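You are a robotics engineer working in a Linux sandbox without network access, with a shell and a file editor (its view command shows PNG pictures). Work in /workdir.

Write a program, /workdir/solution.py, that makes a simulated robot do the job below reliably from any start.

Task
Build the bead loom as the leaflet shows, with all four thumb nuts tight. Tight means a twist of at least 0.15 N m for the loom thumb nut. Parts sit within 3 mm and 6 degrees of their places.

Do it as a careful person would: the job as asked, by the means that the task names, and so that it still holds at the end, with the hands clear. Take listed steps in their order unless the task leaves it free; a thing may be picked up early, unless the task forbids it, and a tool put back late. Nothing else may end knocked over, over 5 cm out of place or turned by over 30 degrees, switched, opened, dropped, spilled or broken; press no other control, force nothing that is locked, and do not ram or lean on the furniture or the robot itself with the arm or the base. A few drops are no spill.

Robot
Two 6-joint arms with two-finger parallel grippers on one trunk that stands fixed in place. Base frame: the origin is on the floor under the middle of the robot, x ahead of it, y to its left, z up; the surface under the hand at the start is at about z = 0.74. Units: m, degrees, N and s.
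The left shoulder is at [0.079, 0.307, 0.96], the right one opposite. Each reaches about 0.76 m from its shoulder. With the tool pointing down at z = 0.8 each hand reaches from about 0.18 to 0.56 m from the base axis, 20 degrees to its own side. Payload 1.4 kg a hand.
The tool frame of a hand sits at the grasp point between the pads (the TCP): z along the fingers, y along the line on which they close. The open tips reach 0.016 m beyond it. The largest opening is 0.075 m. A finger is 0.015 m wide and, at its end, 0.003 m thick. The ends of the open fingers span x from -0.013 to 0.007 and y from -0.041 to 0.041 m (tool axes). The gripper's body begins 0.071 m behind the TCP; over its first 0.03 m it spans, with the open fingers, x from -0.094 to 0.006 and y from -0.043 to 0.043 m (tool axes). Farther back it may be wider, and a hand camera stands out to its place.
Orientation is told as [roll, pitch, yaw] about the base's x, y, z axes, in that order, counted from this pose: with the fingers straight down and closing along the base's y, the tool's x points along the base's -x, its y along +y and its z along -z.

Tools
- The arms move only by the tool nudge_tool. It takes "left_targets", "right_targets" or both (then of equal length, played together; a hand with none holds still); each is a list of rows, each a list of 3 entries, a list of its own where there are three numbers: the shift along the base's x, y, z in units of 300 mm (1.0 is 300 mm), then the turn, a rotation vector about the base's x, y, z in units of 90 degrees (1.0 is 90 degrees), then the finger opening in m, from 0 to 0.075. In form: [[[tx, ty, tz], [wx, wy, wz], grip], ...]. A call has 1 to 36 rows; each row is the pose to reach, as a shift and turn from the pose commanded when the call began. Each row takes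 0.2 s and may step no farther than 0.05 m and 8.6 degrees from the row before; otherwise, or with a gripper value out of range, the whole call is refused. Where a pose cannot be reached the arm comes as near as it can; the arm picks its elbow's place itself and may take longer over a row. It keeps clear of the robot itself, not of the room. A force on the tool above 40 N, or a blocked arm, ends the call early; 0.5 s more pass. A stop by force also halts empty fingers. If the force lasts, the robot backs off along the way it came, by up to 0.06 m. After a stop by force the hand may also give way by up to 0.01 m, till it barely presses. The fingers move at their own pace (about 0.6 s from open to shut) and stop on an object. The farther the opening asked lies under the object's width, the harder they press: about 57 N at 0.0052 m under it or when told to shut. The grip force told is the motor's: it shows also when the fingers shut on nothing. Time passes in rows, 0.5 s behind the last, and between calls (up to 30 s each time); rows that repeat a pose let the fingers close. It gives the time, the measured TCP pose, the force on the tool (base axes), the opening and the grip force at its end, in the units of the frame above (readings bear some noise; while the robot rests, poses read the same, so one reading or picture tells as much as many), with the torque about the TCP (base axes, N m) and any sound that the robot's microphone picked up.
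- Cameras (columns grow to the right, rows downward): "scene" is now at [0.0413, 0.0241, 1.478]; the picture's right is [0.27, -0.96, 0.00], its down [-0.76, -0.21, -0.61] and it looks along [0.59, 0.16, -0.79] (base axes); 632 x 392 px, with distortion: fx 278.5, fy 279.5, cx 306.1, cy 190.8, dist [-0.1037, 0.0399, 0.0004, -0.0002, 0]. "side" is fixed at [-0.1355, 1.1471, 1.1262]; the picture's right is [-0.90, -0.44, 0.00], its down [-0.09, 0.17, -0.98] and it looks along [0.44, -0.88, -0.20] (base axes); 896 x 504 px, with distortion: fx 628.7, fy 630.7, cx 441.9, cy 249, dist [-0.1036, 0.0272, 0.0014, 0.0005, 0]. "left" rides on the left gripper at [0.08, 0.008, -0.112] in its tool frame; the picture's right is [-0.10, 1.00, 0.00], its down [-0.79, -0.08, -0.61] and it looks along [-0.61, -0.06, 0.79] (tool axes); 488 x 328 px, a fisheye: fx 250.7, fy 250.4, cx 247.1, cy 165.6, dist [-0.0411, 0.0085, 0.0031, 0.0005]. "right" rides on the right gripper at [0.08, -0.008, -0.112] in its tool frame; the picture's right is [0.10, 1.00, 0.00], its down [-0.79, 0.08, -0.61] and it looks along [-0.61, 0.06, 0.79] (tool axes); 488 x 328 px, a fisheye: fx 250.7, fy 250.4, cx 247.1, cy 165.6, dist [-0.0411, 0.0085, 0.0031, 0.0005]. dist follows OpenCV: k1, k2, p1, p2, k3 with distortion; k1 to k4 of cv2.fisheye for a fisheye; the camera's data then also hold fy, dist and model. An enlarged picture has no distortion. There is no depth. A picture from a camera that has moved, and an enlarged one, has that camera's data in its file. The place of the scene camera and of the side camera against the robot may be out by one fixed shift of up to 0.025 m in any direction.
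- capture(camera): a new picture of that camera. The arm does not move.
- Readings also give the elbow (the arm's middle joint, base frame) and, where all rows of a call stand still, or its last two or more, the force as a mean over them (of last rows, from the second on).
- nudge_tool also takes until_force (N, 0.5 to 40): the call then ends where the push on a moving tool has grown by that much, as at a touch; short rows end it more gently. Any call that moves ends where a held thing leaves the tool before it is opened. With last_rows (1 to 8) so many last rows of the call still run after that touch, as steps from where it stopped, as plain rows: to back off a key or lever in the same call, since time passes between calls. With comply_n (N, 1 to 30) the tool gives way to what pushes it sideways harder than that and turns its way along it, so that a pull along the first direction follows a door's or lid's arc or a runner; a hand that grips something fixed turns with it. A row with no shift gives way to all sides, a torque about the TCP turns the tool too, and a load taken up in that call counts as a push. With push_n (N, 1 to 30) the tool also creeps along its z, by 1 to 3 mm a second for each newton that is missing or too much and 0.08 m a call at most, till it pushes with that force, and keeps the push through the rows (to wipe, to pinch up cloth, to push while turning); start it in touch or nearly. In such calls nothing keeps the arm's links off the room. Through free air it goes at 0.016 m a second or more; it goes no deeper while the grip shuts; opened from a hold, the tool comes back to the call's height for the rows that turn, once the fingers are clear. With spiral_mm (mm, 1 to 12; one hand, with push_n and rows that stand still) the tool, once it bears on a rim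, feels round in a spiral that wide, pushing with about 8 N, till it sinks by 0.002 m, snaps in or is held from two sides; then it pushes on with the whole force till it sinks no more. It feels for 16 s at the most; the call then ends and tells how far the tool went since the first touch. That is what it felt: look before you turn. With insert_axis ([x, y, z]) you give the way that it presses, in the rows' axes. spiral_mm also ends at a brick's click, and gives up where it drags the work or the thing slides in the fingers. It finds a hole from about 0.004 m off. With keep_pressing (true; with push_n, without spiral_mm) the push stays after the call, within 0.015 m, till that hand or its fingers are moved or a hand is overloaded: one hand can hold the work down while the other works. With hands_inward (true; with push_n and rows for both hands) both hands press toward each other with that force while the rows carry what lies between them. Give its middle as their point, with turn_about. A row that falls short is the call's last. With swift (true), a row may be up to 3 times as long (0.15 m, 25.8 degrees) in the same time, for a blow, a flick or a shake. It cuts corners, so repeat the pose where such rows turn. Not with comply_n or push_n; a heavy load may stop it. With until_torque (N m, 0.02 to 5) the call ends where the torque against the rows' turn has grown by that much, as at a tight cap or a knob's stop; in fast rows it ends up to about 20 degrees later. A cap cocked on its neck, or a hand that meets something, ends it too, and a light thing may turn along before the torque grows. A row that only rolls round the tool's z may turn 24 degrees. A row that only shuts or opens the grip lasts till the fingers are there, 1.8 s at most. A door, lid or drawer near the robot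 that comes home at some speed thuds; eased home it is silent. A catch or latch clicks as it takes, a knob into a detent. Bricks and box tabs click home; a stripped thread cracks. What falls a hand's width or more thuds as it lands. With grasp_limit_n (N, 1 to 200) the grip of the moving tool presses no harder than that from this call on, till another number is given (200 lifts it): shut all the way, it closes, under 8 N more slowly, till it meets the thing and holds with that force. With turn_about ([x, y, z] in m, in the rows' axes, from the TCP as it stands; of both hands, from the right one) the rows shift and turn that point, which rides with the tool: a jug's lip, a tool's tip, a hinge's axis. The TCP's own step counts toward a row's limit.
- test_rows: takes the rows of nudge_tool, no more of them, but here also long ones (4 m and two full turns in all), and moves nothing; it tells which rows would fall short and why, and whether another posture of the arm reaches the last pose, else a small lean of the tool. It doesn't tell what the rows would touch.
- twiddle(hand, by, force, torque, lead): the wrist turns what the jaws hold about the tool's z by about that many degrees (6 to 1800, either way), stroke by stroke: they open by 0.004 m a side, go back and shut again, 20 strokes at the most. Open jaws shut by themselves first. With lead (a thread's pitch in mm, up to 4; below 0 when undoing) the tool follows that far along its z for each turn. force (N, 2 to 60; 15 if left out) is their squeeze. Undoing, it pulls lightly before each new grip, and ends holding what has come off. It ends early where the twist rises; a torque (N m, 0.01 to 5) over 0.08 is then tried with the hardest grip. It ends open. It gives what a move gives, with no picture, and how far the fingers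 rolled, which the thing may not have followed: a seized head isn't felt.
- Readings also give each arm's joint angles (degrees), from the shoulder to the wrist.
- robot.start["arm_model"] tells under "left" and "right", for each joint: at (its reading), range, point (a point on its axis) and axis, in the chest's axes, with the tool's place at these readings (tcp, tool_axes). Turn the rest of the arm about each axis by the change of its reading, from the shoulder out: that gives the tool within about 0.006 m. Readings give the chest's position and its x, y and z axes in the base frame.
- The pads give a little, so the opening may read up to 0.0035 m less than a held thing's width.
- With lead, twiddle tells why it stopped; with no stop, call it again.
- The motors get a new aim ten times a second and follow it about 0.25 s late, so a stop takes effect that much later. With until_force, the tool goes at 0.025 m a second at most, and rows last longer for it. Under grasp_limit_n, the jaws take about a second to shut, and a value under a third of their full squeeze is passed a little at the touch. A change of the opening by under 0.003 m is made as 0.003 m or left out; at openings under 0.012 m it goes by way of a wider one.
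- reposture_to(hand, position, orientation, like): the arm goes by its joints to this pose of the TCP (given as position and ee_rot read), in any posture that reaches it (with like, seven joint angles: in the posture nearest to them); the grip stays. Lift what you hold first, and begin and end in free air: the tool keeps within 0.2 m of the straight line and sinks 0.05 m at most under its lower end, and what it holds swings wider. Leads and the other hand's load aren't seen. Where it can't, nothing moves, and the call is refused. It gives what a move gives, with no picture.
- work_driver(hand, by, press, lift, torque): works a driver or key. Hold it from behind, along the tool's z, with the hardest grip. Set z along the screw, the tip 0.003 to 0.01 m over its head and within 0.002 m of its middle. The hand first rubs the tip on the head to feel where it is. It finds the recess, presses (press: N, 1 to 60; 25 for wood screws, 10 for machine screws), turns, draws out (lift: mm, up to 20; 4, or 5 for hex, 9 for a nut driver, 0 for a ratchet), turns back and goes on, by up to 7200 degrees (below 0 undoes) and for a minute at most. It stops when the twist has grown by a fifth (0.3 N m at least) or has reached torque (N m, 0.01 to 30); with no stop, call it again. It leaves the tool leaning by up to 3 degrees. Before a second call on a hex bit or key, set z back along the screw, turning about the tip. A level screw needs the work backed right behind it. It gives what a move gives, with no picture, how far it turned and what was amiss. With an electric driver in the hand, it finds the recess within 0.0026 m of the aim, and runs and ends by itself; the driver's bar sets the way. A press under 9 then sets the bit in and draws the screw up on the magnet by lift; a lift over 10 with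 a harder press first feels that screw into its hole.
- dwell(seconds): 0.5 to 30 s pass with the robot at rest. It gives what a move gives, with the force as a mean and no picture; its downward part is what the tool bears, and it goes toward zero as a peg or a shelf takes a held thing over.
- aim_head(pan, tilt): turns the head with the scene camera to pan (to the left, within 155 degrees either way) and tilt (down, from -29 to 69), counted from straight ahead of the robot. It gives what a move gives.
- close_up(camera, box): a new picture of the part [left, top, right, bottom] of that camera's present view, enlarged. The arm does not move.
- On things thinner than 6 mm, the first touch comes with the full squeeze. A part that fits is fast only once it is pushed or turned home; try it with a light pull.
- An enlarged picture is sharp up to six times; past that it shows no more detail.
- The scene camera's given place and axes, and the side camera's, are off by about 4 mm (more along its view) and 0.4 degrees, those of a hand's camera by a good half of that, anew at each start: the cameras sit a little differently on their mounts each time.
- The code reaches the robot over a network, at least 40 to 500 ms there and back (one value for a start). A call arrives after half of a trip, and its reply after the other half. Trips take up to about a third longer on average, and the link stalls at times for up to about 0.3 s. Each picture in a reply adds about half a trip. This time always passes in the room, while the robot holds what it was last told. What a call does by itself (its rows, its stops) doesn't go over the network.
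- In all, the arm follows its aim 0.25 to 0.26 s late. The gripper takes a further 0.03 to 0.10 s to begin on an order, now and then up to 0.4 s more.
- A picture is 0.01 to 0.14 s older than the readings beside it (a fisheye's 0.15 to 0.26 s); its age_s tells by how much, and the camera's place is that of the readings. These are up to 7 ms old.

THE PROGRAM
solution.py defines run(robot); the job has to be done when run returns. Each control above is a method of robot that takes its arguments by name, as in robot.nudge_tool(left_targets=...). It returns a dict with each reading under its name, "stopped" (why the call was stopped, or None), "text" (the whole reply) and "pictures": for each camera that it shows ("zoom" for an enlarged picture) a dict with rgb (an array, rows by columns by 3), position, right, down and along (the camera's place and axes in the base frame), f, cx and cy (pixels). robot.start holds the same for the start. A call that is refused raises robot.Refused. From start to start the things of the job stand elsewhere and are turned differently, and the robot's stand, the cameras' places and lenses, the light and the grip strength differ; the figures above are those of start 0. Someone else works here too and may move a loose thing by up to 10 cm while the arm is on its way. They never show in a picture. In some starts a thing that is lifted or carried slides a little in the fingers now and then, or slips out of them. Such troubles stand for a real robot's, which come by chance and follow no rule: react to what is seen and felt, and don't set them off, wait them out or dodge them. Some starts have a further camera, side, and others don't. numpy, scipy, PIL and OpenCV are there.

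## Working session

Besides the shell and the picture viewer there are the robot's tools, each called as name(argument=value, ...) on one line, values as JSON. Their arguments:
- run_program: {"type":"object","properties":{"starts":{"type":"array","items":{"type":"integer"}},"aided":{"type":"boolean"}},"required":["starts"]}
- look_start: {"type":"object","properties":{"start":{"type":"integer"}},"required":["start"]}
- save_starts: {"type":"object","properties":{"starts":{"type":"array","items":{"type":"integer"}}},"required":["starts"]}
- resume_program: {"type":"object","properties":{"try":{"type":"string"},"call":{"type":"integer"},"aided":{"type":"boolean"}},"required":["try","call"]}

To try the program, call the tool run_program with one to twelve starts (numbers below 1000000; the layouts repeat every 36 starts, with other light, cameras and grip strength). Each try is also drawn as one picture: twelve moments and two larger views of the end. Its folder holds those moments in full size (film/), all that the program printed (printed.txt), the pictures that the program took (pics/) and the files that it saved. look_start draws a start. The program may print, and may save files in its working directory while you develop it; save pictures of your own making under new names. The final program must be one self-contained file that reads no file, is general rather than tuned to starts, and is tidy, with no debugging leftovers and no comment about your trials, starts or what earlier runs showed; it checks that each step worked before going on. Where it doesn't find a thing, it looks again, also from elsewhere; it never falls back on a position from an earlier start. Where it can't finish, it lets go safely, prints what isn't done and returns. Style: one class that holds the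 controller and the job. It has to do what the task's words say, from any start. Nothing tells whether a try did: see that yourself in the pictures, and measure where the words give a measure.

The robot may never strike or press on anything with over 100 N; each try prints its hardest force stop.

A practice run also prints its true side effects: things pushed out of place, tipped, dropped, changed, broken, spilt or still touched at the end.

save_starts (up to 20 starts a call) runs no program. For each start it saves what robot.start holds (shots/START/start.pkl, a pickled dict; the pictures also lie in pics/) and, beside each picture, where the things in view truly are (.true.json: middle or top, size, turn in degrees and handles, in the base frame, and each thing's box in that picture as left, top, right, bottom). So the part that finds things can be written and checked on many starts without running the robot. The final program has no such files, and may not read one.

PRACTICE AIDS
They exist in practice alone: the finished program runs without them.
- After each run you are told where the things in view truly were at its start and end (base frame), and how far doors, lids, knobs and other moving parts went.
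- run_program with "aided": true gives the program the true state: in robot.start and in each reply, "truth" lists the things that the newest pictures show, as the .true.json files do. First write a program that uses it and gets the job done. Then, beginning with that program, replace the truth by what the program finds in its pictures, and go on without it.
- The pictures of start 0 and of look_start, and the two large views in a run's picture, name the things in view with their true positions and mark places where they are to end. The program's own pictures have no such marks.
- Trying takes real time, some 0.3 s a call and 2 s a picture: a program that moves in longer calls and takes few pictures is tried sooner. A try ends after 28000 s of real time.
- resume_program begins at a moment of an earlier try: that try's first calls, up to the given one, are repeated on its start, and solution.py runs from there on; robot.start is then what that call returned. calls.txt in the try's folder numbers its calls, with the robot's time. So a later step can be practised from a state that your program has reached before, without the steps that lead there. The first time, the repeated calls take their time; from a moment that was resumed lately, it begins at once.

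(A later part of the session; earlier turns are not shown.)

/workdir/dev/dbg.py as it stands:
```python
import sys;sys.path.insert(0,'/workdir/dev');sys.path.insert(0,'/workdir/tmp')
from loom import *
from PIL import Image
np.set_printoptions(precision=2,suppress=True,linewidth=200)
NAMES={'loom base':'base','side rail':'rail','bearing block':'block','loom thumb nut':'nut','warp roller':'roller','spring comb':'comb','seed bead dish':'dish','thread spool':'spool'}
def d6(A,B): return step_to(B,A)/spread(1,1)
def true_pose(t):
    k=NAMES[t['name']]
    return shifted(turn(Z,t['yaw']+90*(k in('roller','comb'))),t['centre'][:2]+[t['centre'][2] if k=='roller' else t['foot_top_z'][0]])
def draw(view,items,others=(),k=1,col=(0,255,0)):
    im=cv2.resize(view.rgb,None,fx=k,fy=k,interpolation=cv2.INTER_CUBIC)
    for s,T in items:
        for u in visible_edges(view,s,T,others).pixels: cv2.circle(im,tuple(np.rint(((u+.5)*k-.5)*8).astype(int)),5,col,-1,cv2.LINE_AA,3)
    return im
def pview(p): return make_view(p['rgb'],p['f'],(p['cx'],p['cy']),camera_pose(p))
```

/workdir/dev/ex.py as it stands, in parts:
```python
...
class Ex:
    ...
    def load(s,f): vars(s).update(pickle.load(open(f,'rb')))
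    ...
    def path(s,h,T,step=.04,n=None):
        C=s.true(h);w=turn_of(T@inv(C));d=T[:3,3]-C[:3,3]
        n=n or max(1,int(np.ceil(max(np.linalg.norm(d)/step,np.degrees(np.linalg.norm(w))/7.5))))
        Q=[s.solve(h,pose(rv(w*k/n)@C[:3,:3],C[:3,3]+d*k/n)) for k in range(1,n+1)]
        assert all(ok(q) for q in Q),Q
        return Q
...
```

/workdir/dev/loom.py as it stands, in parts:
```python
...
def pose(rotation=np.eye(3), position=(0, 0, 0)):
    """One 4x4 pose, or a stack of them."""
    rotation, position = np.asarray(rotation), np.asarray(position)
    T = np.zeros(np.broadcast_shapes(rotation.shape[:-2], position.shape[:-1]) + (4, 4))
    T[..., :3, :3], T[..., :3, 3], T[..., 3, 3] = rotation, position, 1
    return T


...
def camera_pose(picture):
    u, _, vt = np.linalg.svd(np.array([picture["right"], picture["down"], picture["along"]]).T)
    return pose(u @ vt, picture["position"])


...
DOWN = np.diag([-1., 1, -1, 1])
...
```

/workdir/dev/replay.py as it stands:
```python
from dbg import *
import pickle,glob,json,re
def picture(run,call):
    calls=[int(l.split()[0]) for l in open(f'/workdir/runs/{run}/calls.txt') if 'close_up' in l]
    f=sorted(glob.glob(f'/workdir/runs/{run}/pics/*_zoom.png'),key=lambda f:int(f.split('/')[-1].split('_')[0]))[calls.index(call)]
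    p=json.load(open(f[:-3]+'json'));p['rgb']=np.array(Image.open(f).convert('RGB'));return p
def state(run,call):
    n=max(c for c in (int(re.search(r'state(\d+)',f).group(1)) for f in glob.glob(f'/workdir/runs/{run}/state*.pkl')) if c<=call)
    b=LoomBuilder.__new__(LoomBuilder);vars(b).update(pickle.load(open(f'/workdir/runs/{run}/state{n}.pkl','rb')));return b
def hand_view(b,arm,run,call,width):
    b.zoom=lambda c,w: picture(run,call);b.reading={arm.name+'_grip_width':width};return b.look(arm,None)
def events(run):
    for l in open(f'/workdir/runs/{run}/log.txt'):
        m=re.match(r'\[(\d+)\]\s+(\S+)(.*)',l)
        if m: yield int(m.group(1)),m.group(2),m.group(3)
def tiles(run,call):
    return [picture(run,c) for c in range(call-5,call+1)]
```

```bash
cd /workdir && export OMP_NUM_THREADS=1 OPENBLAS_NUM_THREADS=1; cat > tmp/m9.py <<'E'
import sys;sys.path.insert(0,'dev')
from replay import *
for d in sorted(glob.glob(f'runs/{sys.argv[1]}_start*')):
    M=np.loadtxt(d+'/motion.txt');L=[l for l in open(d+'/calls.txt') if 'close_up' in l]
    F=sorted(glob.glob(f'{d}/pics/*_zoom.json'),key=lambda f:int(f.split('/')[-1].split('_')[0]));out=[];rel={1:[],-1:[]}
    for l,f in zip(L,F):
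        if 'scene' in l: continue
        c=int(l.split()[0]);p=json.load(open(f));side=1 if p['position'][1]>0 else -1
        side=1 if 'left' in l else -1
        m=M[(M[:,0]<c)&(M[:,1]==side)][-1]
        T=pose(Rotation.from_euler('xyz',m[14:17],degrees=True).as_matrix(),m[11:14])@DOWN
        rel[side].append((c,(inv(T)@camera_pose(p))[:3,3]*1000,int(m[4]),p.get('age_s')))
    for side in rel:
        mid=np.median([r[1] for r in rel[side]],axis=0)
        out+=[f'{c}:{norm(x-mid):.1f}(n{n})' for c,x,n,a in rel[side] if norm(x-mid)>2]
    print(d,len(rel[1])+len(rel[-1]),*out)
E
python3 tmp/m9.py 032; sed -n 165,168p runs/032_start23/calls.txt | cut -c1-200;  sed -n 188,193p runs/032_start23/calls.txt | cut -c1-200; awk '$1>=165 && $1<=167 || $1>=188 && $1<=191' runs/032_start23/motion.txt
```

```text
runs/032_start20 267 5:18.3(n6) 6:18.3(n6) 7:18.3(n6) 8:18.3(n6) 9:18.3(n6) 10:18.3(n6) 11:18.3(n6) 12:18.3(n6) 13:18.3(n6) 14:18.3(n6) 15:18.3(n6) 16:18.3(n6) 18:586.8(n6) 20:593.0(n6) 22:664.6(n6) 24:607.9(n6) 26:698.6(n6) 28:580.4(n6) 31:552.5(n1) 33:551.8(n16) 35:552.2(n11) 37:552.6(n23) 39:552.5(n15) 41:552.0(n8) 44:631.6(n17) 48:552.2(n16) 58:5.1(n17) 59:5.1(n17) 60:5.1(n17) 61:5.1(n17) 62:5.1(n17) 63:5.1(n17) 65:552.1(n11) 74:552.3(n18) 76:551.9(n2) 81:552.3(n12) 85:4.7(n20) 86:4.7(n20) 87:4.7(n20) 88:4.7(n20) 89:4.7(n20) 90:4.7(n20) 92:653.7(n20) 98:666.0(n20) 100:673.6(n20) 103:723.6(n20) 107:4.7(n20) 108:4.7(n20) 109:4.7(n20) 110:4.7(n20) 111:4.7(n20) 112:4.7(n20) 114:552.0(n20) 122:552.5(n25) 124:552.0(n2) 127:552.1(n6) 131:7.6(n17) 132:7.6(n17) 133:7.6(n17) 134:7.6(n17) 135:7.6(n17) 136:7.6(n17) 138:748.0(n17) 148:665.5(n17) 150:677.7(n17) 160:701.5(n17) 164:7.6(n17) 165:7.6(n17) 166:7.6(n17) 167:7.6(n17) 168:7.6(n17) 169:7.6(n17) 171:552.2(n10) 178:552.4(n11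) 180:552.4(n2) 184:552.3(n6) 188:4.4(n19) 189:4.4(n19) 190:4.4(n19) 191:4.4(n19) 192:4.4(n19) 193:4.4(n19) 195:656.3(n19) 204:631.8(n19) 206:651.9(n19) 213:671.3(n19) 217:4.4(n19) 218:4.4(n19) 219:4.4(n19) 220:4.4(n19) 221:4.4(n19) 222:4.4(n19) 224:754.4(n19) 233:686.1(n19) 235:694.5(n19) 242:716.5(n19) 246:4.4(n19) 247:4.4(n19) 248:4.4(n19) 249:4.4(n19) 250:4.4(n19) 251:4.4(n19) 253:552.4(n13) 261:552.3(n30) 263:552.1(n2) 267:552.3(n5) 278:784.2(n20) 284:719.7(n20) 286:727.7(n20) 296:748.8(n20) 307:665.7(n20) 316:669.0(n20) 325:668.7(n20) 334:651.6(n20) 343:551.9(n14) 352:551.8(n11) 354:552.0(n2) 359:551.8(n7) 363:6.0(n20) 364:6.0(n20) 365:6.0(n20) 366:6.0(n20) 367:6.0(n20) 368:6.0(n20) 370:552.0(n21) 377:552.6(n13) 382:551.9(n2) 389:552.3(n3) 393:3.3(n26) 394:3.3(n26) 395:3.3(n26) 396:3.3(n26) 397:3.3(n26) 398:3.3(n26) 401:552.7(n2) 403:552.3(n17) 405:552.1(n18) 471:552.4(n5) 473:2.3(n21) 474:2.3(n21) 475:2.3(n21) 476:2.3(n21) 477:2.3(n21) 478:2.3(n21) 480:664.8(n21) 487:664.6(n21) 492:678.2(n21) 499:687.7(n21) 503:2.3(n21) 504:2.3(n21) 505:2.3(n21) 506:2.3(n21) 507:2.3(n21) 508:2.3(n21) 511:806.2(n21) 513:706.6(n21) 515:700.9(n21) 586:652.9(n21) 588:2.3(n21) 589:2.3(n21) 590:2.3(n21) 591:2.3(n21) 592:2.3(n21) 593:2.3(n21) 595:552.3(n9) 603:552.4(n13) 608:552.5(n2) 615:552.3(n3) 619:7.0(n16) 620:7.0(n16) 621:7.0(n16) 622:7.0(n16) 623:7.0(n16) 624:7.0(n16) 627:552.3(n2) 629:552.1(n20) 631:552.2(n20) 689:552.2(n5) 691:3.0(n23) 692:3.0(n23) 693:3.0(n23) 694:3.0(n23) 695:3.0(n23) 696:3.0(n23) 698:610.9(n23) 705:684.1(n23) 710:690.8(n23) 714:701.8(n23) 718:3.0(n23) 719:3.0(n23) 720:3.0(n23) 721:3.0(n23) 722:3.0(n23) 723:3.0(n23) 726:724.6(n23) 728:638.3(n23) 730:641.7(n23) 788:593.9(n23) 790:3.0(n23) 791:3.0(n23) 792:3.0(n23) 793:3.0(n23) 794:3.0(n23) 795:3.0(n23) 797:662.9(n23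) 799:3.0(n23) 800:3.0(n23) 801:3.0(n23) 802:3.0(n23) 803:3.0(n23) 804:3.0(n23) 806:552.1(n20) 814:552.4(n22) 822:552.8(n2) 828:552.0(n2) 832:8.2(n26) 833:8.2(n26) 834:8.2(n26) 835:8.2(n26) 836:8.2(n26) 837:8.2(n26) 839:552.0(n13) 846:552.2(n21) 848:552.0(n2) 851:551.9(n8) 855:6.6(n28) 856:6.6(n28) 857:6.6(n28) 858:6.6(n28) 859:6.6(n28) 860:6.6(n28)
runs/032_start21 232 5:25.2(n8) 6:25.2(n8) 7:25.2(n8) 8:25.2(n8) 9:25.2(n8) 10:25.2(n8) 11:25.2(n8) 12:25.2(n8) 13:25.2(n8) 14:25.2(n8) 15:25.2(n8) 16:25.2(n8) 18:571.5(n8) 20:568.5(n8) 22:647.4(n8) 24:587.7(n8) 26:681.2(n8) 28:563.8(n8) 31:553.5(n1) 33:553.3(n17) 35:553.3(n12) 37:553.4(n23) 39:553.5(n15) 41:553.0(n8) 44:617.7(n18) 48:553.4(n17) 58:6.3(n17) 59:6.3(n17) 60:6.3(n17) 61:6.3(n17) 62:6.3(n17) 63:6.3(n17) 65:672.1(n17) 71:740.8(n17) 73:751.1(n17) 80:796.1(n17) 84:6.3(n17) 85:6.3(n17) 86:6.3(n17) 87:6.3(n17) 88:6.3(n17) 89:6.3(n17) 91:553.2(n13) 98:553.2(n18) 100:552.9(n2) 115:553.3(n2) 119:4.5(n21) 120:4.5(n21) 121:4.5(n21) 122:4.5(n21) 123:4.5(n21) 124:4.5(n21) 126:553.4(n13) 132:552.7(n9) 134:553.4(n2) 142:553.7(n2) 146:6.8(n17) 147:6.8(n17) 148:6.8(n17) 149:6.8(n17) 150:6.8(n17) 151:6.8(n17) 153:791.6(n17) 161:639.5(n17) 163:653.3(n17) 168:677.7(n17) 172:6.8(n17) 173:6.8(n17) 174:6.8(n17) 175:6.8(n17) 176:6.8(n17) 177:6.8(n17) 179:669.2(n17) 185:622.0(n17) 187:633.4(n17) 192:654.8(n17) 196:6.8(n17) 197:6.8(n17) 198:6.8(n17) 199:6.8(n17) 200:6.8(n17) 201:6.8(n17) 203:553.1(n10) 213:553.3(n11) 215:553.2(n2) 220:552.8(n6) 224:3.8(n19) 225:3.8(n19) 226:3.8(n19) 227:3.8(n19) 228:3.8(n19) 229:3.8(n19) 231:791.1(n19) 237:736.4(n19) 239:747.6(n19) 246:770.4(n19) 250:3.8(n19) 251:3.8(n19) 252:3.8(n19) 253:3.8(n19) 254:3.8(n19) 255:3.8(n19) 257:552.5(n13) 267:553.1(n31) 269:552.4(n2) 274:553.2(n6) 278:4.1(n20) 279:4.1(n20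) 280:4.1(n20) 281:4.1(n20) 282:4.1(n20) 283:4.1(n20) 285:789.7(n20) 292:671.1(n20) 294:682.3(n20) 298:706.0(n20) 302:4.1(n20) 303:4.1(n20) 304:4.1(n20) 305:4.1(n20) 306:4.1(n20) 307:4.1(n20) 309:553.4(n14) 316:553.6(n22) 318:552.9(n2) 322:553.1(n2) 326:4.3(n20) 327:4.3(n20) 328:4.3(n20) 329:4.3(n20) 330:4.3(n20) 331:4.3(n20) 333:553.4(n21) 340:553.4(n28) 345:553.2(n2) 360:553.7(n3) 364:6.4(n17) 365:6.4(n17) 366:6.4(n17) 367:6.4(n17) 368:6.4(n17) 369:6.4(n17) 372:553.2(n2) 374:553.1(n18) 376:553.4(n18) 438:552.9(n5) 440:3.3(n21) 441:3.3(n21) 442:3.3(n21) 443:3.3(n21) 444:3.3(n21) 445:3.3(n21) 447:789.7(n21) 455:660.5(n21) 460:674.8(n21) 463:683.1(n21) 467:3.3(n21) 468:3.3(n21) 469:3.3(n21) 470:3.3(n21) 471:3.3(n21) 472:3.3(n21) 475:768.9(n21) 477:673.0(n21) 479:677.0(n21) 533:625.0(n21) 535:3.3(n21) 536:3.3(n21) 537:3.3(n21) 538:3.3(n21) 539:3.3(n21) 540:3.3(n21) 542:553.6(n9) 548:554.3(n13) 553:553.7(n2) 558:553.5(n3) 562:3.7(n16) 563:3.7(n16) 564:3.7(n16) 565:3.7(n16) 566:3.7(n16) 567:3.7(n16) 570:553.3(n2) 572:553.3(n20) 574:553.2(n21) 628:553.2(n5) 637:714.8(n22) 643:606.9(n22) 651:615.5(n22) 655:627.1(n22) 667:715.3(n22) 669:633.2(n22) 671:624.6(n22) 725:581.4(n22) 734:604.0(n22) 740:666.4(n22) 745:674.4(n22) 750:684.7(n22) 761:553.4(n13) 767:553.4(n32) 769:553.0(n2) 774:553.2(n2) 778:6.7(n27) 779:6.7(n27) 780:6.7(n27) 781:6.7(n27) 782:6.7(n27) 783:6.7(n27)
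runs/032_start22 264 5:30.5(n9) 6:30.5(n9) 7:30.5(n9) 8:30.5(n9) 9:30.5(n9) 10:30.5(n9) 11:30.5(n9) 12:30.5(n9) 13:30.5(n9) 14:30.5(n9) 15:30.5(n9) 16:30.5(n9) 18:589.5(n9) 20:591.4(n9) 22:681.7(n9) 24:609.5(n9) 26:703.6(n9) 28:572.4(n9) 31:531.6(n1) 33:531.5(n17) 35:531.2(n12) 37:531.7(n23) 39:531.1(n15) 41:531.2(n8) 44:531.4(n24) 50:531.3(n19) 56:8.5(n11) 57:8.5(n11) 58:8.5(n11) 59:8.5(n11) 60:8.5(n11) 61:8.5(n11) 63:618.8(n11) 67:531.4(n18) 77:7.9(n16) 78:7.9(n16) 79:7.9(n16) 80:7.9(n16) 81:7.9(n16) 82:7.9(n16) 84:673.6(n16) 91:727.7(n16) 93:736.7(n16) 98:781.9(n16) 102:7.9(n16) 103:7.9(n16) 104:7.9(n16) 105:7.9(n16) 106:7.9(n16) 107:7.9(n16) 109:531.4(n14) 117:531.1(n18) 119:531.0(n2) 131:530.8(n2) 135:9.7(n20) 136:9.7(n20) 137:9.7(n20) 138:9.7(n20) 139:9.7(n20) 140:9.7(n20) 142:730.0(n20) 148:631.2(n20) 150:645.5(n20) 155:668.7(n20) 159:9.7(n20) 160:9.7(n20) 161:9.7(n20) 162:9.7(n20) 163:9.7(n20) 164:9.7(n20) 166:531.5(n15) 168:8.1(n14) 169:8.1(n14) 170:8.1(n14) 171:8.1(n14) 172:8.1(n14) 173:8.1(n14) 175:531.3(n15) 182:531.2(n6) 184:531.2(n2) 194:531.5(n2) 198:7.4(n16) 199:7.4(n16) 200:7.4(n16) 201:7.4(n16) 202:7.4(n16) 203:7.4(n16) 205:624.4(n16) 212:610.7(n16) 214:625.6(n16) 220:647.2(n16) 224:7.4(n16) 225:7.4(n16) 226:7.4(n16) 227:7.4(n16) 228:7.4(n16) 229:7.4(n16) 231:531.3(n10) 238:531.7(n12) 240:531.4(n2) 247:531.3(n6) 251:5.6(n18) 252:5.6(n18) 253:5.6(n18) 254:5.6(n18) 255:5.6(n18) 256:5.6(n18) 258:736.7(n18) 266:732.5(n18) 268:741.4(n18) 272:761.9(n18) 276:5.6(n18) 277:5.6(n18) 278:5.6(n18) 279:5.6(n18) 280:5.6(n18) 281:5.6(n18) 283:531.5(n21) 290:531.1(n11) 292:531.0(n2) 298:531.2(n7) 302:7.2(n20) 303:7.2(n20) 304:7.2(n20) 305:7.2(n20) 306:7.2(n20) 307:7.2(n20) 309:531.2(n15) 318:531.7(n21) 320:531.0(n2) 324:531.4(n6) 328:5.4(n20) 329:5.4(n20) 330:5.4(n20)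 331:5.4(n20) 332:5.4(n20) 333:5.4(n20) 335:816.4(n20) 341:721.4(n20) 343:731.7(n20) 347:754.3(n20) 351:5.4(n20) 352:5.4(n20) 353:5.4(n20) 354:5.4(n20) 355:5.4(n20) 356:5.4(n20) 358:765.4(n20) 364:657.3(n20) 369:667.5(n20) 373:677.9(n20) 377:5.4(n20) 378:5.4(n20) 379:5.4(n20) 380:5.4(n20) 381:5.4(n20) 382:5.4(n20) 385:763.9(n20) 387:665.2(n20) 389:668.7(n20) 447:619.2(n20) 449:5.4(n20) 450:5.4(n20) 451:5.4(n20) 452:5.4(n20) 453:5.4(n20) 454:5.4(n20) 456:531.8(n10) 462:531.7(n12) 467:531.5(n2) 484:531.4(n2) 489:531.6(n3) 493:10.1(n17) 494:10.1(n17) 495:10.1(n17) 496:10.1(n17) 497:10.1(n17) 498:10.1(n17) 501:531.6(n2) 503:531.0(n18) 505:531.3(n18) 568:531.0(n5) 570:7.7(n22) 571:7.7(n22) 572:7.7(n22) 573:7.7(n22) 574:7.7(n22) 575:7.7(n22) 577:531.4(n10) 583:531.2(n11) 588:531.7(n2) 593:531.3(n3) 597:8.6(n15) 598:8.6(n15) 599:8.6(n15) 600:8.6(n15) 601:8.6(n15) 602:8.6(n15) 605:532.2(n2) 607:531.8(n20) 609:531.2(n21) 664:531.2(n5) 666:7.0(n23) 667:7.0(n23) 668:7.0(n23) 669:7.0(n23) 670:7.0(n23) 671:7.0(n23) 673:794.1(n23) 683:909.4(n23) 689:7.0(n23) 690:7.0(n23) 691:7.0(n23) 692:7.0(n23) 693:7.0(n23) 694:7.0(n23) 696:761.0(n23) 702:888.7(n23) 708:7.0(n23) 709:7.0(n23) 710:7.0(n23) 711:7.0(n23) 712:7.0(n23) 713:7.0(n23) 715:778.0(n23) 724:626.0(n23) 729:632.9(n23) 733:644.6(n23) 737:7.1(n23) 738:7.0(n23) 739:7.0(n23) 740:7.0(n23) 741:7.0(n23) 742:7.0(n23) 745:715.0(n23) 747:625.0(n23) 749:618.2(n23) 803:579.8(n23) 805:7.0(n23) 806:7.0(n23) 807:7.0(n23) 808:7.0(n23) 809:7.0(n23) 810:7.0(n23) 812:578.7(n23) 821:675.8(n23) 826:685.9(n23) 830:696.6(n23) 834:7.0(n23) 835:7.0(n23) 836:7.0(n23) 837:7.0(n23) 838:7.0(n23) 839:7.0(n23) 841:531.3(n15) 849:531.1(n6) 851:531.0(n2) 855:531.3(n9) 859:7.1(n28) 860:7.1(n28) 861:7.1(n28) 862:7.1(n28) 863:7.1(n28) 864:7.1(n28)
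runs/032_start23 265 5:103.5(n6) 6:103.5(n6) 7:103.5(n6) 8:103.5(n6) 9:103.5(n6) 10:103.5(n6) 11:103.5(n6) 12:103.5(n6) 13:103.5(n6) 14:103.5(n6) 15:103.5(n6) 16:103.5(n6) 18:592.9(n6) 20:568.0(n6) 22:627.8(n6) 24:568.7(n6) 26:662.6(n6) 28:544.2(n6) 31:555.0(n1) 33:555.3(n17) 35:554.9(n13) 37:554.9(n23) 39:555.1(n15) 41:555.1(n8) 44:555.2(n18) 50:555.3(n13) 56:8.2(n16) 57:8.2(n16) 58:8.2(n16) 59:8.2(n16) 60:8.2(n16) 61:8.2(n16) 63:698.0(n16) 67:554.9(n23) 77:12.1(n17) 78:12.1(n17) 79:12.1(n17) 80:12.1(n17) 81:12.1(n17) 82:12.1(n17) 84:555.0(n20) 90:555.3(n18) 92:555.2(n2) 96:555.6(n13) 100:2.3(n23) 101:2.3(n23) 102:2.3(n23) 103:2.3(n23) 104:2.3(n23) 105:2.3(n23) 107:723.6(n23) 114:648.0(n23) 116:658.6(n23) 120:711.8(n23) 124:2.3(n23) 125:2.3(n23) 126:2.3(n23) 127:2.3(n23) 128:2.3(n23) 129:2.3(n23) 131:794.5(n23) 139:650.4(n23) 141:662.6(n23) 147:689.9(n23) 151:2.3(n23) 152:2.3(n23) 153:2.3(n23) 154:2.3(n23) 155:2.3(n23) 156:2.3(n23) 158:554.8(n23) 167:554.3(n12) 174:3.6(n23) 175:3.6(n23) 176:3.6(n23) 177:3.6(n23) 178:3.6(n23) 179:3.6(n23) 181:555.0(n23) 190:554.5(n12) 192:555.1(n4) 199:554.9(n6) 203:6.4(n16) 204:6.4(n16) 205:6.4(n16) 206:6.4(n16) 207:6.4(n16) 208:6.4(n16) 210:555.0(n17) 217:555.0(n11) 219:555.1(n2) 223:555.0(n5) 227:8.9(n20) 228:8.9(n20) 229:8.9(n20) 230:8.9(n20) 231:8.9(n20) 232:8.9(n20) 234:704.3(n20) 243:722.6(n20) 249:8.9(n20) 250:8.9(n20) 251:8.9(n20) 252:8.9(n20) 253:8.9(n20) 254:8.9(n20) 256:720.9(n20) 263:739.5(n20) 269:8.9(n20) 270:8.9(n20) 271:8.9(n20) 272:8.9(n20) 273:8.9(n20) 274:8.9(n20) 276:783.5(n20) 284:610.1(n20) 286:621.9(n20) 291:646.9(n20) 295:8.9(n20) 296:8.9(n20) 297:8.9(n20) 298:8.9(n20) 299:8.9(n20) 300:8.9(n20) 302:555.2(n19) 308:554.9(n31) 310:555.0(n2) 314:555.3(n6) 318:10.3(n20) 319:10.3(n20) 320:10.3(n20) 321:10.3(n20) 322:10.3(n20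) 323:10.3(n20) 325:816.1(n20) 331:734.3(n20) 333:745.6(n20) 338:771.1(n20) 342:10.3(n20) 343:10.3(n20) 344:10.3(n20) 345:10.3(n20) 346:10.3(n20) 347:10.3(n20) 349:555.1(n19) 359:555.5(n16) 361:555.4(n2) 375:555.2(n2) 379:6.5(n20) 380:6.5(n20) 381:6.5(n20) 382:6.5(n20) 383:6.5(n20) 384:6.5(n20) 386:830.0(n20) 393:725.0(n20) 395:741.3(n20) 398:766.3(n20) 402:6.5(n20) 403:6.5(n20) 404:6.5(n20) 405:6.5(n20) 406:6.5(n20) 407:6.5(n20) 409:554.5(n19) 415:554.9(n11) 420:554.6(n2) 425:554.8(n3) 429:5.9(n18) 430:5.9(n18) 431:5.9(n18) 432:5.9(n18) 433:5.9(n18) 434:5.9(n18) 437:554.9(n2) 439:555.2(n20) 441:555.1(n21) 495:555.3(n5) 497:6.9(n22) 498:6.9(n22) 499:6.9(n22) 500:6.9(n22) 501:6.9(n22) 502:6.9(n22) 504:829.5(n22) 510:656.0(n22) 515:661.8(n22) 533:662.5(n22) 545:674.5(n22) 549:6.9(n22) 550:6.9(n22) 551:6.9(n22) 552:6.9(n22) 553:6.9(n22) 554:6.9(n22) 557:756.3(n22) 559:656.2(n22) 561:670.0(n22) 615:621.0(n22) 617:6.9(n22) 618:6.9(n22) 619:6.9(n22) 620:6.9(n22) 621:6.9(n22) 622:6.9(n22) 624:554.8(n16) 630:555.0(n11) 635:554.7(n2) 646:555.2(n3) 650:4.5(n18) 651:4.5(n18) 652:4.5(n18) 653:4.5(n18) 654:4.5(n18) 655:4.5(n18) 658:554.9(n2) 660:555.2(n20) 662:555.6(n21) 716:555.1(n5) 718:3.9(n23) 719:3.9(n23) 720:3.9(n23) 721:3.9(n23) 722:3.9(n23) 723:3.9(n23) 725:639.7(n23) 731:583.4(n23) 736:597.2(n23) 741:608.6(n23) 745:3.9(n23) 746:3.9(n23) 747:3.9(n23) 748:3.9(n23) 749:3.9(n23) 750:3.9(n23) 753:699.8(n23) 755:620.1(n23) 757:611.2(n23) 811:571.2(n23) 813:3.9(n23) 814:3.9(n23) 815:3.9(n23) 816:3.9(n23) 817:3.9(n23) 818:3.9(n23) 820:796.8(n23) 830:681.2(n23) 835:685.2(n23) 840:697.2(n23) 844:3.9(n23) 845:3.9(n23) 846:3.9(n23) 847:3.9(n23) 848:3.9(n23) 849:3.9(n23) 851:555.1(n16) 857:555.3(n27) 859:555.6(n2) 865:555.5(n9) 869:6.0(n26) 870:6.0(n26) 871:6.0(n26) 872:6.0(n26) 873:6.0(n26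) 874:6.0(n26)
runs/032_start24 258 5:17.1(n6) 6:17.1(n6) 7:17.1(n6) 8:17.1(n6) 9:17.1(n6) 10:17.1(n6) 11:17.1(n6) 12:17.1(n6) 13:17.1(n6) 14:17.1(n6) 15:17.1(n6) 16:17.1(n6) 18:586.5(n6) 20:585.6(n6) 22:675.5(n6) 24:613.7(n6) 26:702.0(n6) 28:576.5(n6) 31:545.3(n1) 33:545.8(n16) 35:545.1(n12) 37:545.0(n23) 39:545.3(n15) 41:545.4(n8) 44:713.8(n17) 50:718.6(n17) 56:4.6(n17) 57:4.6(n17) 58:4.6(n17) 59:4.6(n17) 60:4.6(n17) 61:4.6(n17) 63:545.6(n14) 70:545.3(n14) 76:3.9(n15) 77:3.9(n15) 78:3.9(n15) 79:3.9(n15) 80:3.9(n15) 81:3.9(n15) 83:696.0(n15) 87:545.6(n18) 97:7.5(n15) 98:7.5(n15) 99:7.5(n15) 100:7.5(n15) 101:7.5(n15) 102:7.5(n15) 104:712.6(n15) 110:733.4(n15) 112:743.7(n15) 131:737.4(n15) 135:788.9(n15) 139:7.5(n15) 140:7.5(n15) 141:7.5(n15) 142:7.5(n15) 143:7.5(n15) 144:7.5(n15) 146:545.5(n14) 154:545.1(n18) 156:545.5(n2) 163:545.0(n14) 167:6.4(n20) 168:6.4(n20) 169:6.4(n20) 170:6.4(n20) 171:6.4(n20) 172:6.4(n20) 174:545.6(n16) 187:545.4(n13) 189:545.3(n2) 196:545.5(n6) 200:3.0(n14) 201:3.0(n14) 202:3.0(n14) 203:3.0(n14) 204:3.0(n14) 205:3.0(n14) 207:844.2(n14) 217:780.9(n14) 223:3.0(n14) 224:3.0(n14) 225:3.0(n14) 226:3.0(n14) 227:3.0(n14) 228:3.0(n14) 230:734.4(n14) 236:634.5(n14) 238:644.1(n14) 242:668.7(n14) 246:3.0(n14) 247:3.0(n14) 248:3.0(n14) 249:3.0(n14) 250:3.0(n14) 251:3.0(n14) 253:745.0(n14) 259:620.8(n14) 261:632.9(n14) 268:643.3(n14) 274:657.6(n14) 278:3.0(n14) 279:3.0(n14) 280:3.0(n14) 281:3.0(n14) 282:3.0(n14) 283:3.0(n14) 285:545.6(n11) 291:545.4(n13) 293:545.3(n2) 300:545.6(n6) 304:5.4(n18) 305:5.4(n18) 306:5.4(n18) 307:5.4(n18) 308:5.4(n18) 309:5.4(n18) 311:775.2(n18) 317:735.9(n18) 319:746.5(n18) 330:767.0(n18) 334:5.4(n18) 335:5.4(n18) 336:5.4(n18) 337:5.4(n18) 338:5.4(n18) 339:5.4(n18) 341:545.4(n20) 347:545.2(n12) 349:545.3(n2) 356:545.2(n2) 360:5.9(n20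) 361:5.9(n20) 362:5.9(n20) 363:5.9(n20) 364:5.9(n20) 365:5.9(n20) 367:737.5(n20) 374:687.0(n20) 376:696.7(n20) 382:719.8(n20) 386:5.9(n20) 387:5.9(n20) 388:5.9(n20) 389:5.9(n20) 390:5.9(n20) 391:5.9(n20) 393:545.2(n14) 399:545.1(n18) 401:545.1(n2) 405:545.4(n7) 409:4.0(n20) 410:4.0(n20) 411:4.0(n20) 412:4.0(n20) 413:4.0(n20) 414:4.0(n20) 416:734.3(n20) 423:665.9(n20) 428:678.6(n20) 432:687.5(n20) 436:4.0(n20) 437:4.0(n20) 438:4.0(n20) 439:4.0(n20) 440:4.0(n20) 441:4.0(n20) 444:777.2(n20) 446:672.2(n20) 448:680.9(n20) 506:643.7(n20) 508:4.0(n20) 509:4.0(n20) 510:4.0(n20) 511:4.0(n20) 512:4.0(n20) 513:4.0(n20) 515:545.5(n12) 524:545.4(n20) 529:545.2(n2) 533:545.3(n3) 537:2.4(n18) 538:2.4(n18) 539:2.4(n18) 540:2.4(n18) 541:2.4(n18) 542:2.4(n18) 545:545.9(n2) 547:546.0(n17) 549:545.0(n18) 619:545.2(n5) 621:4.7(n20) 622:4.7(n20) 623:4.7(n20) 624:4.7(n20) 625:4.7(n20) 626:4.7(n20) 628:687.7(n20) 634:595.1(n20) 639:609.4(n20) 646:621.8(n20) 650:4.7(n20) 651:4.7(n20) 652:4.7(n20) 653:4.7(n20) 654:4.7(n20) 655:4.7(n20) 658:688.0(n20) 660:622.4(n20) 662:618.8(n20) 720:584.6(n20) 722:4.7(n20) 723:4.7(n20) 724:4.7(n20) 725:4.7(n20) 726:4.7(n20) 727:4.7(n20) 729:545.2(n10) 738:546.1(n12) 743:545.6(n2) 749:545.5(n3) 753:4.0(n16) 754:4.0(n16) 755:4.0(n16) 756:4.0(n16) 757:4.0(n16) 758:4.0(n16) 761:545.5(n2) 763:545.3(n20) 765:545.0(n21) 819:545.2(n5) 821:4.6(n24) 822:4.6(n24) 823:4.6(n24) 824:4.6(n24) 825:4.6(n24) 826:4.6(n24) 828:693.6(n24) 835:612.2(n24) 840:623.2(n24) 847:635.6(n24) 851:4.6(n24) 852:4.6(n24) 853:4.6(n24) 854:4.6(n24) 855:4.6(n24) 856:4.6(n24) 858:545.3(n13) 864:545.3(n36) 866:545.0(n3) 881:544.7(n9) 885:4.4(n27) 886:4.4(n27) 887:4.4(n27) 888:4.4(n27) 889:4.4(n27) 890:4.4(n27)
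< truncated lines 6-9 >
...658:525.9(n12) 665:525.6(n18) 670:525.5(n2) 681:525.6(n3) 685:3.0(n17) 686:3.0(n17) 687:3.0(n17) 688:3.0(n17) 689:3.0(n17) 690:3.0(n17) 693:526.8(n2) 695:526.2(n17) 697:525.7(n17) 769:525.7(n5) 771:5.4(n22) 772:5.4(n22) 773:5.4(n22) 774:5.4(n22) 775:5.4(n22) 776:5.4(n22) 778:525.9(n11) 784:525.8(n11) 789:525.7(n2) 794:525.3(n3) 798:7.6(n15) 799:7.6(n15) 800:7.6(n15) 801:7.6(n15) 802:7.6(n15) 803:7.6(n15) 806:525.6(n2) 808:525.7(n20) 810:525.3(n20) 868:525.0(n5) 870:7.1(n23) 871:7.1(n23) 872:7.1(n23) 873:7.1(n23) 874:7.1(n23) 875:7.1(n23) 877:778.5(n23) 884:591.3(n23) 889:605.7(n23) 896:617.6(n23) 900:7.1(n23) 901:7.1(n23) 902:7.1(n23) 903:7.1(n23) 904:7.1(n23) 905:7.1(n23) 908:674.8(n23) 910:615.8(n23) 912:601.4(n23) 970:564.1(n23) 972:7.1(n23) 973:7.1(n23) 974:7.1(n23) 975:7.1(n23) 976:7.1(n23) 977:7.1(n23) 979:769.2(n23) 987:601.9(n23) 992:611.0(n23) 997:622.7(n23) 1001:7.1(n23) 1002:7.1(n23) 1003:7.1(n23) 1004:7.1(n23) 1005:7.1(n23) 1006:7.1(n23) 1008:525.7(n17) 1016:525.5(n19) 1018:525.6(n2) 1026:525.0(n8) 1030:5.4(n28) 1031:5.4(n28) 1032:5.4(n28) 1033:5.4(n28) 1034:5.4(n28) 1035:5.4(n28)
runs/032_start47 266 5:35.4(n6) 6:35.4(n6) 7:35.4(n6) 8:35.4(n6) 9:35.4(n6) 10:35.4(n6) 11:35.4(n6) 12:35.4(n6) 13:35.4(n6) 14:35.4(n6) 15:35.4(n6) 16:35.4(n6) 18:550.4(n6) 20:550.8(n6) 22:609.8(n6) 24:555.0(n6) 26:645.2(n6) 28:527.7(n6) 31:549.8(n1) 33:549.8(n15) 35:550.0(n12) 37:549.7(n23) 39:549.6(n15) 41:549.5(n8) 44:646.8(n16) 51:705.8(n16) 64:549.4(n15) 73:549.7(n18) 79:4.0(n17) 80:4.0(n17) 81:4.0(n17) 82:4.0(n17) 83:4.0(n17) 84:4.0(n17) 86:603.8(n17) 93:819.3(n17) 99:4.0(n17) 100:4.0(n17) 101:4.0(n17) 102:4.0(n17) 103:4.0(n17) 104:4.0(n17) 106:709.6(n17) 114:725.3(n17) 120:4.0(n17) 121:4.0(n17) 122:4.0(n17) 123:4.0(n17) 124:4.0(n17) 125:4.0(n17) 127:714.2(n17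) 131:549.8(n18) 141:7.3(n15) 142:7.3(n15) 143:7.3(n15) 144:7.3(n15) 145:7.3(n15) 146:7.3(n15) 148:549.2(n14) 154:549.8(n18) 156:550.2(n2) 162:549.9(n2) 166:3.8(n21) 167:3.8(n21) 168:3.8(n21) 169:3.8(n21) 170:3.8(n21) 171:3.8(n21) 173:804.5(n21) 183:643.8(n21) 185:656.1(n21) 205:654.5(n21) 219:709.6(n21) 223:3.8(n21) 224:3.8(n21) 225:3.8(n21) 226:3.8(n21) 227:3.8(n21) 228:3.8(n21) 230:768.4(n21) 237:633.9(n21) 239:651.0(n21) 247:674.0(n21) 251:3.8(n21) 252:3.8(n21) 253:3.8(n21) 254:3.8(n21) 255:3.8(n21) 256:3.8(n21) 258:549.6(n17) 271:549.9(n13) 273:549.6(n2) 279:549.9(n2) 283:5.9(n14) 284:5.9(n14) 285:5.9(n14) 286:5.9(n14) 287:5.9(n14) 288:5.9(n14) 290:549.8(n12) 297:549.3(n13) 299:549.4(n2) 306:549.8(n6) 317:678.7(n18) 324:616.0(n18) 326:627.3(n18) 333:652.2(n18) 344:696.8(n18) 351:723.0(n18) 353:729.8(n18) 363:754.8(n18) 374:549.8(n21) 381:549.9(n31) 383:549.9(n2) 388:549.7(n6) 399:715.6(n15) 407:688.5(n15) 409:699.4(n15) 415:723.8(n15) 426:549.6(n15) 433:549.7(n14) 435:548.9(n2) 453:549.4(n2) 457:549.5(n6) 461:5.1(n15) 462:5.1(n15) 463:5.1(n15) 464:5.1(n15) 465:5.1(n15) 466:5.1(n15) 468:549.8(n19) 477:549.6(n26) 482:549.8(n2) 487:549.8(n3) 499:549.6(n2) 501:549.3(n20) 503:549.7(n21) 558:550.1(n5) 567:679.3(n22) 573:655.6(n22) 578:673.4(n22) 581:682.8(n22) 593:784.4(n22) 595:676.8(n22) 597:682.5(n22) 659:649.7(n22) 668:550.1(n12) 677:549.4(n18) 682:549.7(n2) 686:549.7(n3) 690:3.5(n16) 691:3.5(n16) 692:3.5(n16) 693:3.5(n16) 694:3.5(n16) 695:3.5(n16) 698:550.0(n2) 700:549.8(n20) 702:549.9(n20) 756:550.0(n5) 758:3.3(n21) 759:3.3(n21) 760:3.3(n21) 761:3.3(n21) 762:3.3(n21) 763:3.3(n21) 765:756.3(n21) 771:588.9(n21) 776:592.8(n21) 782:607.7(n21) 786:3.3(n21) 787:3.3(n21) 788:3.3(n21) 789:3.3(n21) 790:3.3(n21) 791:3.3(n21) 794:686.1(n21) 796:616.4(n21) 798:610.7(n21) 852:572.8(n21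) 854:3.3(n21) 855:3.3(n21) 856:3.3(n21) 857:3.3(n21) 858:3.3(n21) 859:3.3(n21) 861:796.0(n21) 869:682.4(n21) 874:692.3(n21) 879:704.8(n21) 883:3.3(n21) 884:3.3(n21) 885:3.3(n21) 886:3.3(n21) 887:3.3(n21) 888:3.3(n21) 890:549.6(n15) 897:550.0(n20) 899:550.0(n2) 912:550.2(n2) 916:5.0(n26) 917:5.0(n26) 918:5.0(n26) 919:5.0(n26) 920:5.0(n26) 921:5.0(n26)
runs/032_start50 373 5:18.7(n6) 6:18.7(n6) 7:18.7(n6) 8:18.7(n6) 9:18.7(n6) 10:18.7(n6) 11:18.7(n6) 12:18.7(n6) 13:18.7(n6) 14:18.7(n6) 15:18.7(n6) 16:18.7(n6) 18:579.1(n6) 20:563.3(n6) 22:639.2(n6) 24:566.5(n6) 26:663.6(n6) 28:538.6(n6) 31:530.2(n1) 33:530.8(n16) 35:530.6(n12) 37:530.4(n23) 39:530.6(n15) 41:530.6(n8) 44:530.3(n15) 50:530.6(n13) 56:9.0(n12) 57:9.0(n12) 58:9.0(n12) 59:9.0(n12) 60:9.0(n12) 61:9.0(n12) 63:614.0(n12) 70:793.0(n12) 76:9.0(n12) 77:9.0(n12) 78:9.0(n12) 79:9.0(n12) 80:9.0(n12) 81:9.0(n12) 83:694.6(n12) 87:530.5(n19) 97:6.3(n17) 98:6.3(n17) 99:6.3(n17) 100:6.3(n17) 101:6.3(n17) 102:6.3(n17) 104:714.4(n17) 110:727.8(n17) 112:735.2(n17) 116:785.3(n17) 120:6.3(n17) 121:6.3(n17) 122:6.3(n17) 123:6.3(n17) 124:6.3(n17) 125:6.3(n17) 127:530.3(n16) 134:530.5(n18) 136:530.6(n2) 140:530.6(n13) 144:4.0(n21) 145:4.0(n21) 146:4.0(n21) 147:4.0(n21) 148:4.0(n21) 149:4.0(n21) 151:530.5(n17) 157:530.9(n11) 159:530.6(n2) 167:530.3(n6) 171:4.4(n17) 172:4.4(n17) 173:4.4(n17) 174:4.4(n17) 175:4.4(n17) 176:4.4(n17) 178:873.3(n17) 185:645.2(n17) 187:654.1(n17) 191:678.1(n17) 195:4.4(n17) 196:4.4(n17) 197:4.4(n17) 198:4.4(n17) 199:4.4(n17) 200:4.4(n17) 202:679.1(n17) 208:614.0(n17) 210:625.9(n17) 216:651.1(n17) 220:4.4(n17) 221:4.4(n17) 222:4.4(n17) 223:4.4(n17) 224:4.4(n17) 225:4.4(n17) 227:530.4(n13) 233:530.4(n13) 235:530.7(n2) 242:530.6(n6) 246:6.6(n19) 247:6.6(n19) 248:6.6(n19) 249:6.6(n19) 250:6.6(n19) 251:6.6(n19) 253:529.9(n15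) 261:530.5(n31) 263:530.7(n2) 267:530.7(n6) 271:4.7(n20) 272:4.7(n20) 273:4.7(n20) 274:4.7(n20) 275:4.7(n20) 276:4.7(n20) 278:823.8(n20) 285:658.4(n20) 287:667.5(n20) 292:690.7(n20) 296:4.7(n20) 297:4.7(n20) 298:4.7(n20) 299:4.7(n20) 300:4.7(n20) 301:4.7(n20) 303:837.4(n20) 309:659.7(n20) 311:670.9(n20) 316:696.0(n20) 320:4.7(n20) 321:4.7(n20) 322:4.7(n20) 323:4.7(n20) 324:4.7(n20) 325:4.7(n20) 327:530.5(n16) 334:530.4(n24) 336:530.7(n2) 342:530.5(n3) 346:9.6(n23) 347:9.6(n23) 348:9.6(n23) 349:9.6(n23) 350:9.6(n23) 351:9.6(n23) 353:765.1(n23) 362:649.6(n23) 367:661.2(n23) 372:672.6(n23) 376:9.6(n23) 377:9.6(n23) 378:9.6(n23) 379:9.6(n23) 380:9.6(n23) 381:9.6(n23) 384:759.9(n23) 386:661.7(n23) 388:670.0(n23) 442:632.0(n23) 444:9.6(n23) 445:9.6(n23) 446:9.6(n23) 447:9.6(n23) 448:9.6(n23) 449:9.6(n23) 451:530.4(n21) 460:530.1(n27) 465:530.3(n2) 468:530.4(n3) 472:6.8(n17) 473:6.8(n17) 474:6.8(n17) 475:6.8(n17) 476:6.8(n17) 477:6.8(n17) 480:530.5(n2) 482:530.7(n18) 484:530.5(n18) 546:530.7(n5) 548:3.8(n21) 549:3.8(n21) 550:3.8(n21) 551:3.8(n21) 552:3.8(n21) 553:3.8(n21) 555:530.1(n13) 570:710.0(n15) 576:591.4(n15) 581:603.4(n15) 586:609.8(n15) 592:615.7(n15) 604:693.7(n15) 606:622.2(n15) 608:608.6(n15) 662:573.0(n15) 671:530.6(n15) 673:3.0(n15) 674:3.0(n15) 675:3.0(n15) 676:3.0(n15) 677:3.0(n15) 678:3.0(n15) 680:530.6(n19) 686:530.3(n16) 691:530.8(n2) 699:530.5(n3) 703:2.8(n17) 704:2.8(n17) 705:2.8(n17) 706:2.8(n17) 707:2.8(n17) 708:2.8(n17) 711:530.5(n2) 713:530.2(n20) 715:530.0(n21) 798:530.6(n5) 800:4.4(n25) 801:4.4(n25) 802:4.4(n25) 803:4.4(n25) 804:4.4(n25) 805:4.4(n25) 808:530.3(n2) 810:530.5(n20) 812:530.3(n21) 895:530.4(n5) 897:5.0(n25) 898:5.0(n25) 899:5.0(n25) 900:5.0(n25) 901:5.0(n25) 902:5.0(n25) 905:530.2(n2) 907:530.6(n20) 909:530.3(n21) 992:530.6(n5) 994:5.0(n25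) 995:5.0(n25) 996:5.0(n25) 997:5.0(n25) 998:5.0(n25) 999:5.0(n25) 1002:530.7(n2) 1004:530.5(n20) 1006:530.5(n21) 1089:530.2(n5) 1091:4.8(n25) 1092:4.8(n25) 1093:4.8(n25) 1094:4.8(n25) 1095:4.8(n25) 1096:4.8(n25) 1099:530.4(n2) 1101:530.3(n20) 1103:530.6(n21) 1186:530.9(n5) 1188:3.5(n25) 1189:3.5(n25) 1190:3.5(n25) 1191:3.5(n25) 1192:3.5(n25) 1193:3.5(n25) 1196:530.1(n2) 1198:530.6(n20) 1200:531.1(n21) 1283:530.5(n5) 1285:3.1(n25) 1286:3.1(n25) 1287:3.1(n25) 1288:3.1(n25) 1289:3.1(n25) 1290:3.1(n25) 1293:529.9(n2) 1295:530.5(n20) 1297:530.4(n21) 1380:530.5(n5) 1382:3.2(n25) 1383:3.2(n25) 1384:3.2(n25) 1385:3.2(n25) 1386:3.2(n25) 1387:3.2(n25) 1390:530.5(n2) 1392:530.5(n20) 1394:530.6(n21) 1477:530.4(n5) 1479:3.8(n25) 1480:3.8(n25) 1481:3.8(n25) 1482:3.8(n25) 1483:3.8(n25) 1484:3.8(n25) 1487:530.3(n2) 1489:530.6(n20) 1491:530.7(n21) 1574:530.4(n5) 1576:3.7(n25) 1577:3.7(n25) 1578:3.7(n25) 1579:3.7(n25) 1580:3.7(n25) 1581:3.7(n25) 1584:530.1(n2) 1586:530.3(n20) 1588:530.4(n21) 1671:530.3(n5) 1673:2.4(n25) 1674:2.4(n25) 1675:2.4(n25) 1676:2.4(n25) 1677:2.4(n25) 1678:2.4(n25) 1681:530.6(n2) 1683:530.3(n20) 1685:530.3(n21) 1768:530.5(n5) 1770:2.6(n25) 1771:2.6(n25) 1772:2.6(n25) 1773:2.6(n25) 1774:2.6(n25) 1775:2.6(n25) 1778:530.1(n2) 1780:530.4(n20) 1782:530.5(n21) 1865:530.6(n5) 1867:3.0(n25) 1868:3.0(n25) 1869:3.0(n25) 1870:3.0(n25) 1871:3.0(n25) 1872:3.0(n25) 1875:530.3(n2) 1877:530.7(n20) 1879:530.5(n21) 1962:530.3(n5) 1972:530.4(n2) 1974:530.4(n20) 1976:530.5(n21) 2059:530.4(n5) 2061:4.0(n25) 2062:4.0(n25) 2063:4.0(n25) 2064:4.0(n25) 2065:4.0(n25) 2066:4.0(n25)
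runs/032_start51 240 5:25.2(n6) 6:25.2(n6) 7:25.2(n6) 8:25.2(n6) 9:25.2(n6) 10:25.2(n6) 11:25.2(n6) 12:25.2(n6) 13:25.2(n6) 14:25.2(n6) 15:25.2(n6) 16:25.2(n6) 18:564.9(n6) 20:557.1(n6) 22:630.0(n6) 24:565.6(n6) 26:657.3(n6) 28:535.9(n6) 31:527.3(n1) 33:527.5(n16) 35:527.4(n12) 37:527.2(n23) 39:527.3(n15) 41:527.5(n8) 44:527.1(n14) 54:527.7(n24) 60:3.8(n17) 61:3.8(n17) 62:3.8(n17) 63:3.8(n17) 64:3.8(n17) 65:3.8(n17) 67:693.8(n17) 71:526.8(n18) 81:5.1(n15) 82:5.1(n15) 83:5.1(n15) 84:5.1(n15) 85:5.1(n15) 86:5.1(n15) 88:744.2(n15) 94:718.2(n15) 96:725.1(n15) 103:775.8(n15) 107:5.1(n15) 108:5.1(n15) 109:5.1(n15) 110:5.1(n15) 111:5.1(n15) 112:5.1(n15) 114:527.1(n15) 122:527.3(n18) 124:527.6(n2) 128:527.4(n13) 132:5.3(n20) 133:5.3(n20) 134:5.3(n20) 135:5.3(n20) 136:5.3(n20) 137:5.3(n20) 139:527.4(n16) 146:527.6(n10) 148:527.5(n2) 157:527.7(n6) 161:4.5(n16) 162:4.5(n16) 163:4.5(n16) 164:4.5(n16) 165:4.5(n16) 166:4.5(n16) 168:853.1(n16) 178:665.9(n16) 180:675.4(n16) 190:701.4(n16) 194:4.5(n16) 195:4.5(n16) 196:4.5(n16) 197:4.5(n16) 198:4.5(n16) 199:4.5(n16) 201:705.0(n16) 207:620.2(n16) 209:629.5(n16) 213:655.9(n16) 217:4.5(n16) 218:4.5(n16) 219:4.5(n16) 220:4.5(n16) 221:4.5(n16) 222:4.5(n16) 224:527.3(n12) 231:527.7(n12) 233:527.5(n3) 240:527.4(n6) 244:2.7(n18) 245:2.7(n18) 246:2.7(n18) 247:2.7(n18) 248:2.7(n18) 249:2.7(n18) 251:804.1(n18) 259:718.2(n18) 261:732.6(n18) 266:755.5(n18) 270:2.7(n18) 271:2.7(n18) 272:2.7(n18) 273:2.7(n18) 274:2.7(n18) 275:2.7(n18) 277:527.7(n14) 285:527.4(n12) 287:527.5(n2) 293:527.3(n6) 297:4.2(n17) 298:4.2(n17) 299:4.2(n17) 300:4.2(n17) 301:4.2(n17) 302:4.2(n17) 304:823.7(n17) 311:669.3(n17) 313:678.1(n17) 317:703.5(n17) 321:4.2(n17) 322:4.2(n17) 323:4.2(n17) 324:4.2(n17) 325:4.2(n17) 326:4.2(n17) 328:527.0(n16) 335:527.6(n13) 337:527.9(n2) 341:527.5(n6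) 345:3.6(n15) 346:3.6(n15) 347:3.6(n15) 348:3.6(n15) 349:3.6(n15) 350:3.6(n15) 352:645.6(n15) 360:720.3(n15) 365:732.5(n15) 369:740.1(n15) 373:3.6(n15) 374:3.6(n15) 375:3.6(n15) 376:3.6(n15) 377:3.6(n15) 378:3.6(n15) 381:751.7(n15) 383:660.8(n15) 385:670.9(n15) 439:622.7(n15) 441:3.6(n15) 442:3.6(n15) 443:3.6(n15) 444:3.6(n15) 445:3.6(n15) 446:3.6(n15) 448:527.4(n11) 455:527.7(n17) 460:527.7(n2) 468:527.6(n2) 472:6.9(n17) 473:6.9(n17) 474:6.9(n17) 475:6.9(n17) 476:6.9(n17) 477:6.9(n17) 480:527.3(n2) 482:527.6(n17) 484:527.5(n17) 560:527.5(n5) 562:6.7(n21) 563:6.7(n21) 564:6.7(n21) 565:6.7(n21) 566:6.7(n21) 567:6.7(n21) 569:670.7(n21) 576:593.6(n21) 581:599.7(n21) 590:613.5(n21) 594:6.7(n21) 595:6.7(n21) 596:6.7(n21) 597:6.7(n21) 598:6.7(n21) 599:6.7(n21) 602:676.8(n21) 604:617.3(n21) 606:607.3(n21) 664:573.1(n21) 666:6.7(n21) 667:6.7(n21) 668:6.7(n21) 669:6.7(n21) 670:6.7(n21) 671:6.7(n21) 673:527.5(n20) 680:527.0(n24) 685:527.0(n2) 690:527.3(n3) 694:4.1(n16) 695:4.1(n16) 696:4.1(n16) 697:4.1(n16) 698:4.1(n16) 699:4.1(n16) 702:527.3(n2) 704:527.7(n20) 706:527.1(n21) 764:527.3(n5) 766:4.6(n21) 767:4.6(n21) 768:4.6(n21) 769:4.6(n21) 770:4.6(n21) 771:4.6(n21) 773:741.8(n21) 783:615.2(n21) 788:621.2(n21) 793:634.4(n21) 797:4.6(n21) 798:4.6(n21) 799:4.6(n21) 800:4.6(n21) 801:4.6(n21) 802:4.6(n21) 804:527.3(n17) 811:527.4(n20) 813:527.4(n2) 822:527.4(n2) 826:9.0(n28) 827:9.0(n28) 828:9.0(n28) 829:9.0(n28) 830:9.0(n28) 831:9.0(n28)
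165 340.4 s nudge_tool
166 343.7 s nudge_tool
167 344.0 s close_up
168 347.8 s nudge_tool
188 384.6 s nudge_tool
189 387.9 s nudge_tool
190 388.1 s close_up
191 391.9 s nudge_tool
192 392.2 s close_up
193 394.8 s nudge_tool
165 -1 0 1 2 0.000886 0.007033 0.100467 0.004409 -0.006927 -0.000571 0.6994 -0.2628 0.7959 -3.9 -37.9 8.4 1.1 -0.4 -1.1
166 -1 0 1 12 -0.83994 0.542695 0.142278 0.035851 -0.022725 -0.013074 0.4569 -0.0959 0.86 0.4 -41.9 4.3 1.6 0.1 -0.3
188 -1 0 1 2 0.00506 0.007228 0.105201 -0.00273 -0.008846 0.002136 0.6924 -0.2684 0.792 -3.6 -36.7 9.1 -1.1 0.1 -2.1
189 -1 0 1 12 -0.806599 0.557664 0.148236 0.198248 -0.029598 -0.010081 0.4643 -0.1002 0.8596 19.9 -42.3 -6.9 1.7 0.1 0.7
191 -1 0 1 4 -0.106478 -0.029647 -0.124904 -0.018265 0.041723 -0.001409 0.4404 -0.1025 0.8311 19.8 -41.2 -6.7 1.5 0.7 4.3
numpy/_core/fromnumeric.py:3860: RuntimeWarning: Mean of empty slice.
  return _methods._mean(a, axis=axis, dtype=dtype,
numpy/_core/_methods.py:144: RuntimeWarning: invalid value encountered in scalar divide
  ret = ret.dtype.type(ret / rcount)
```

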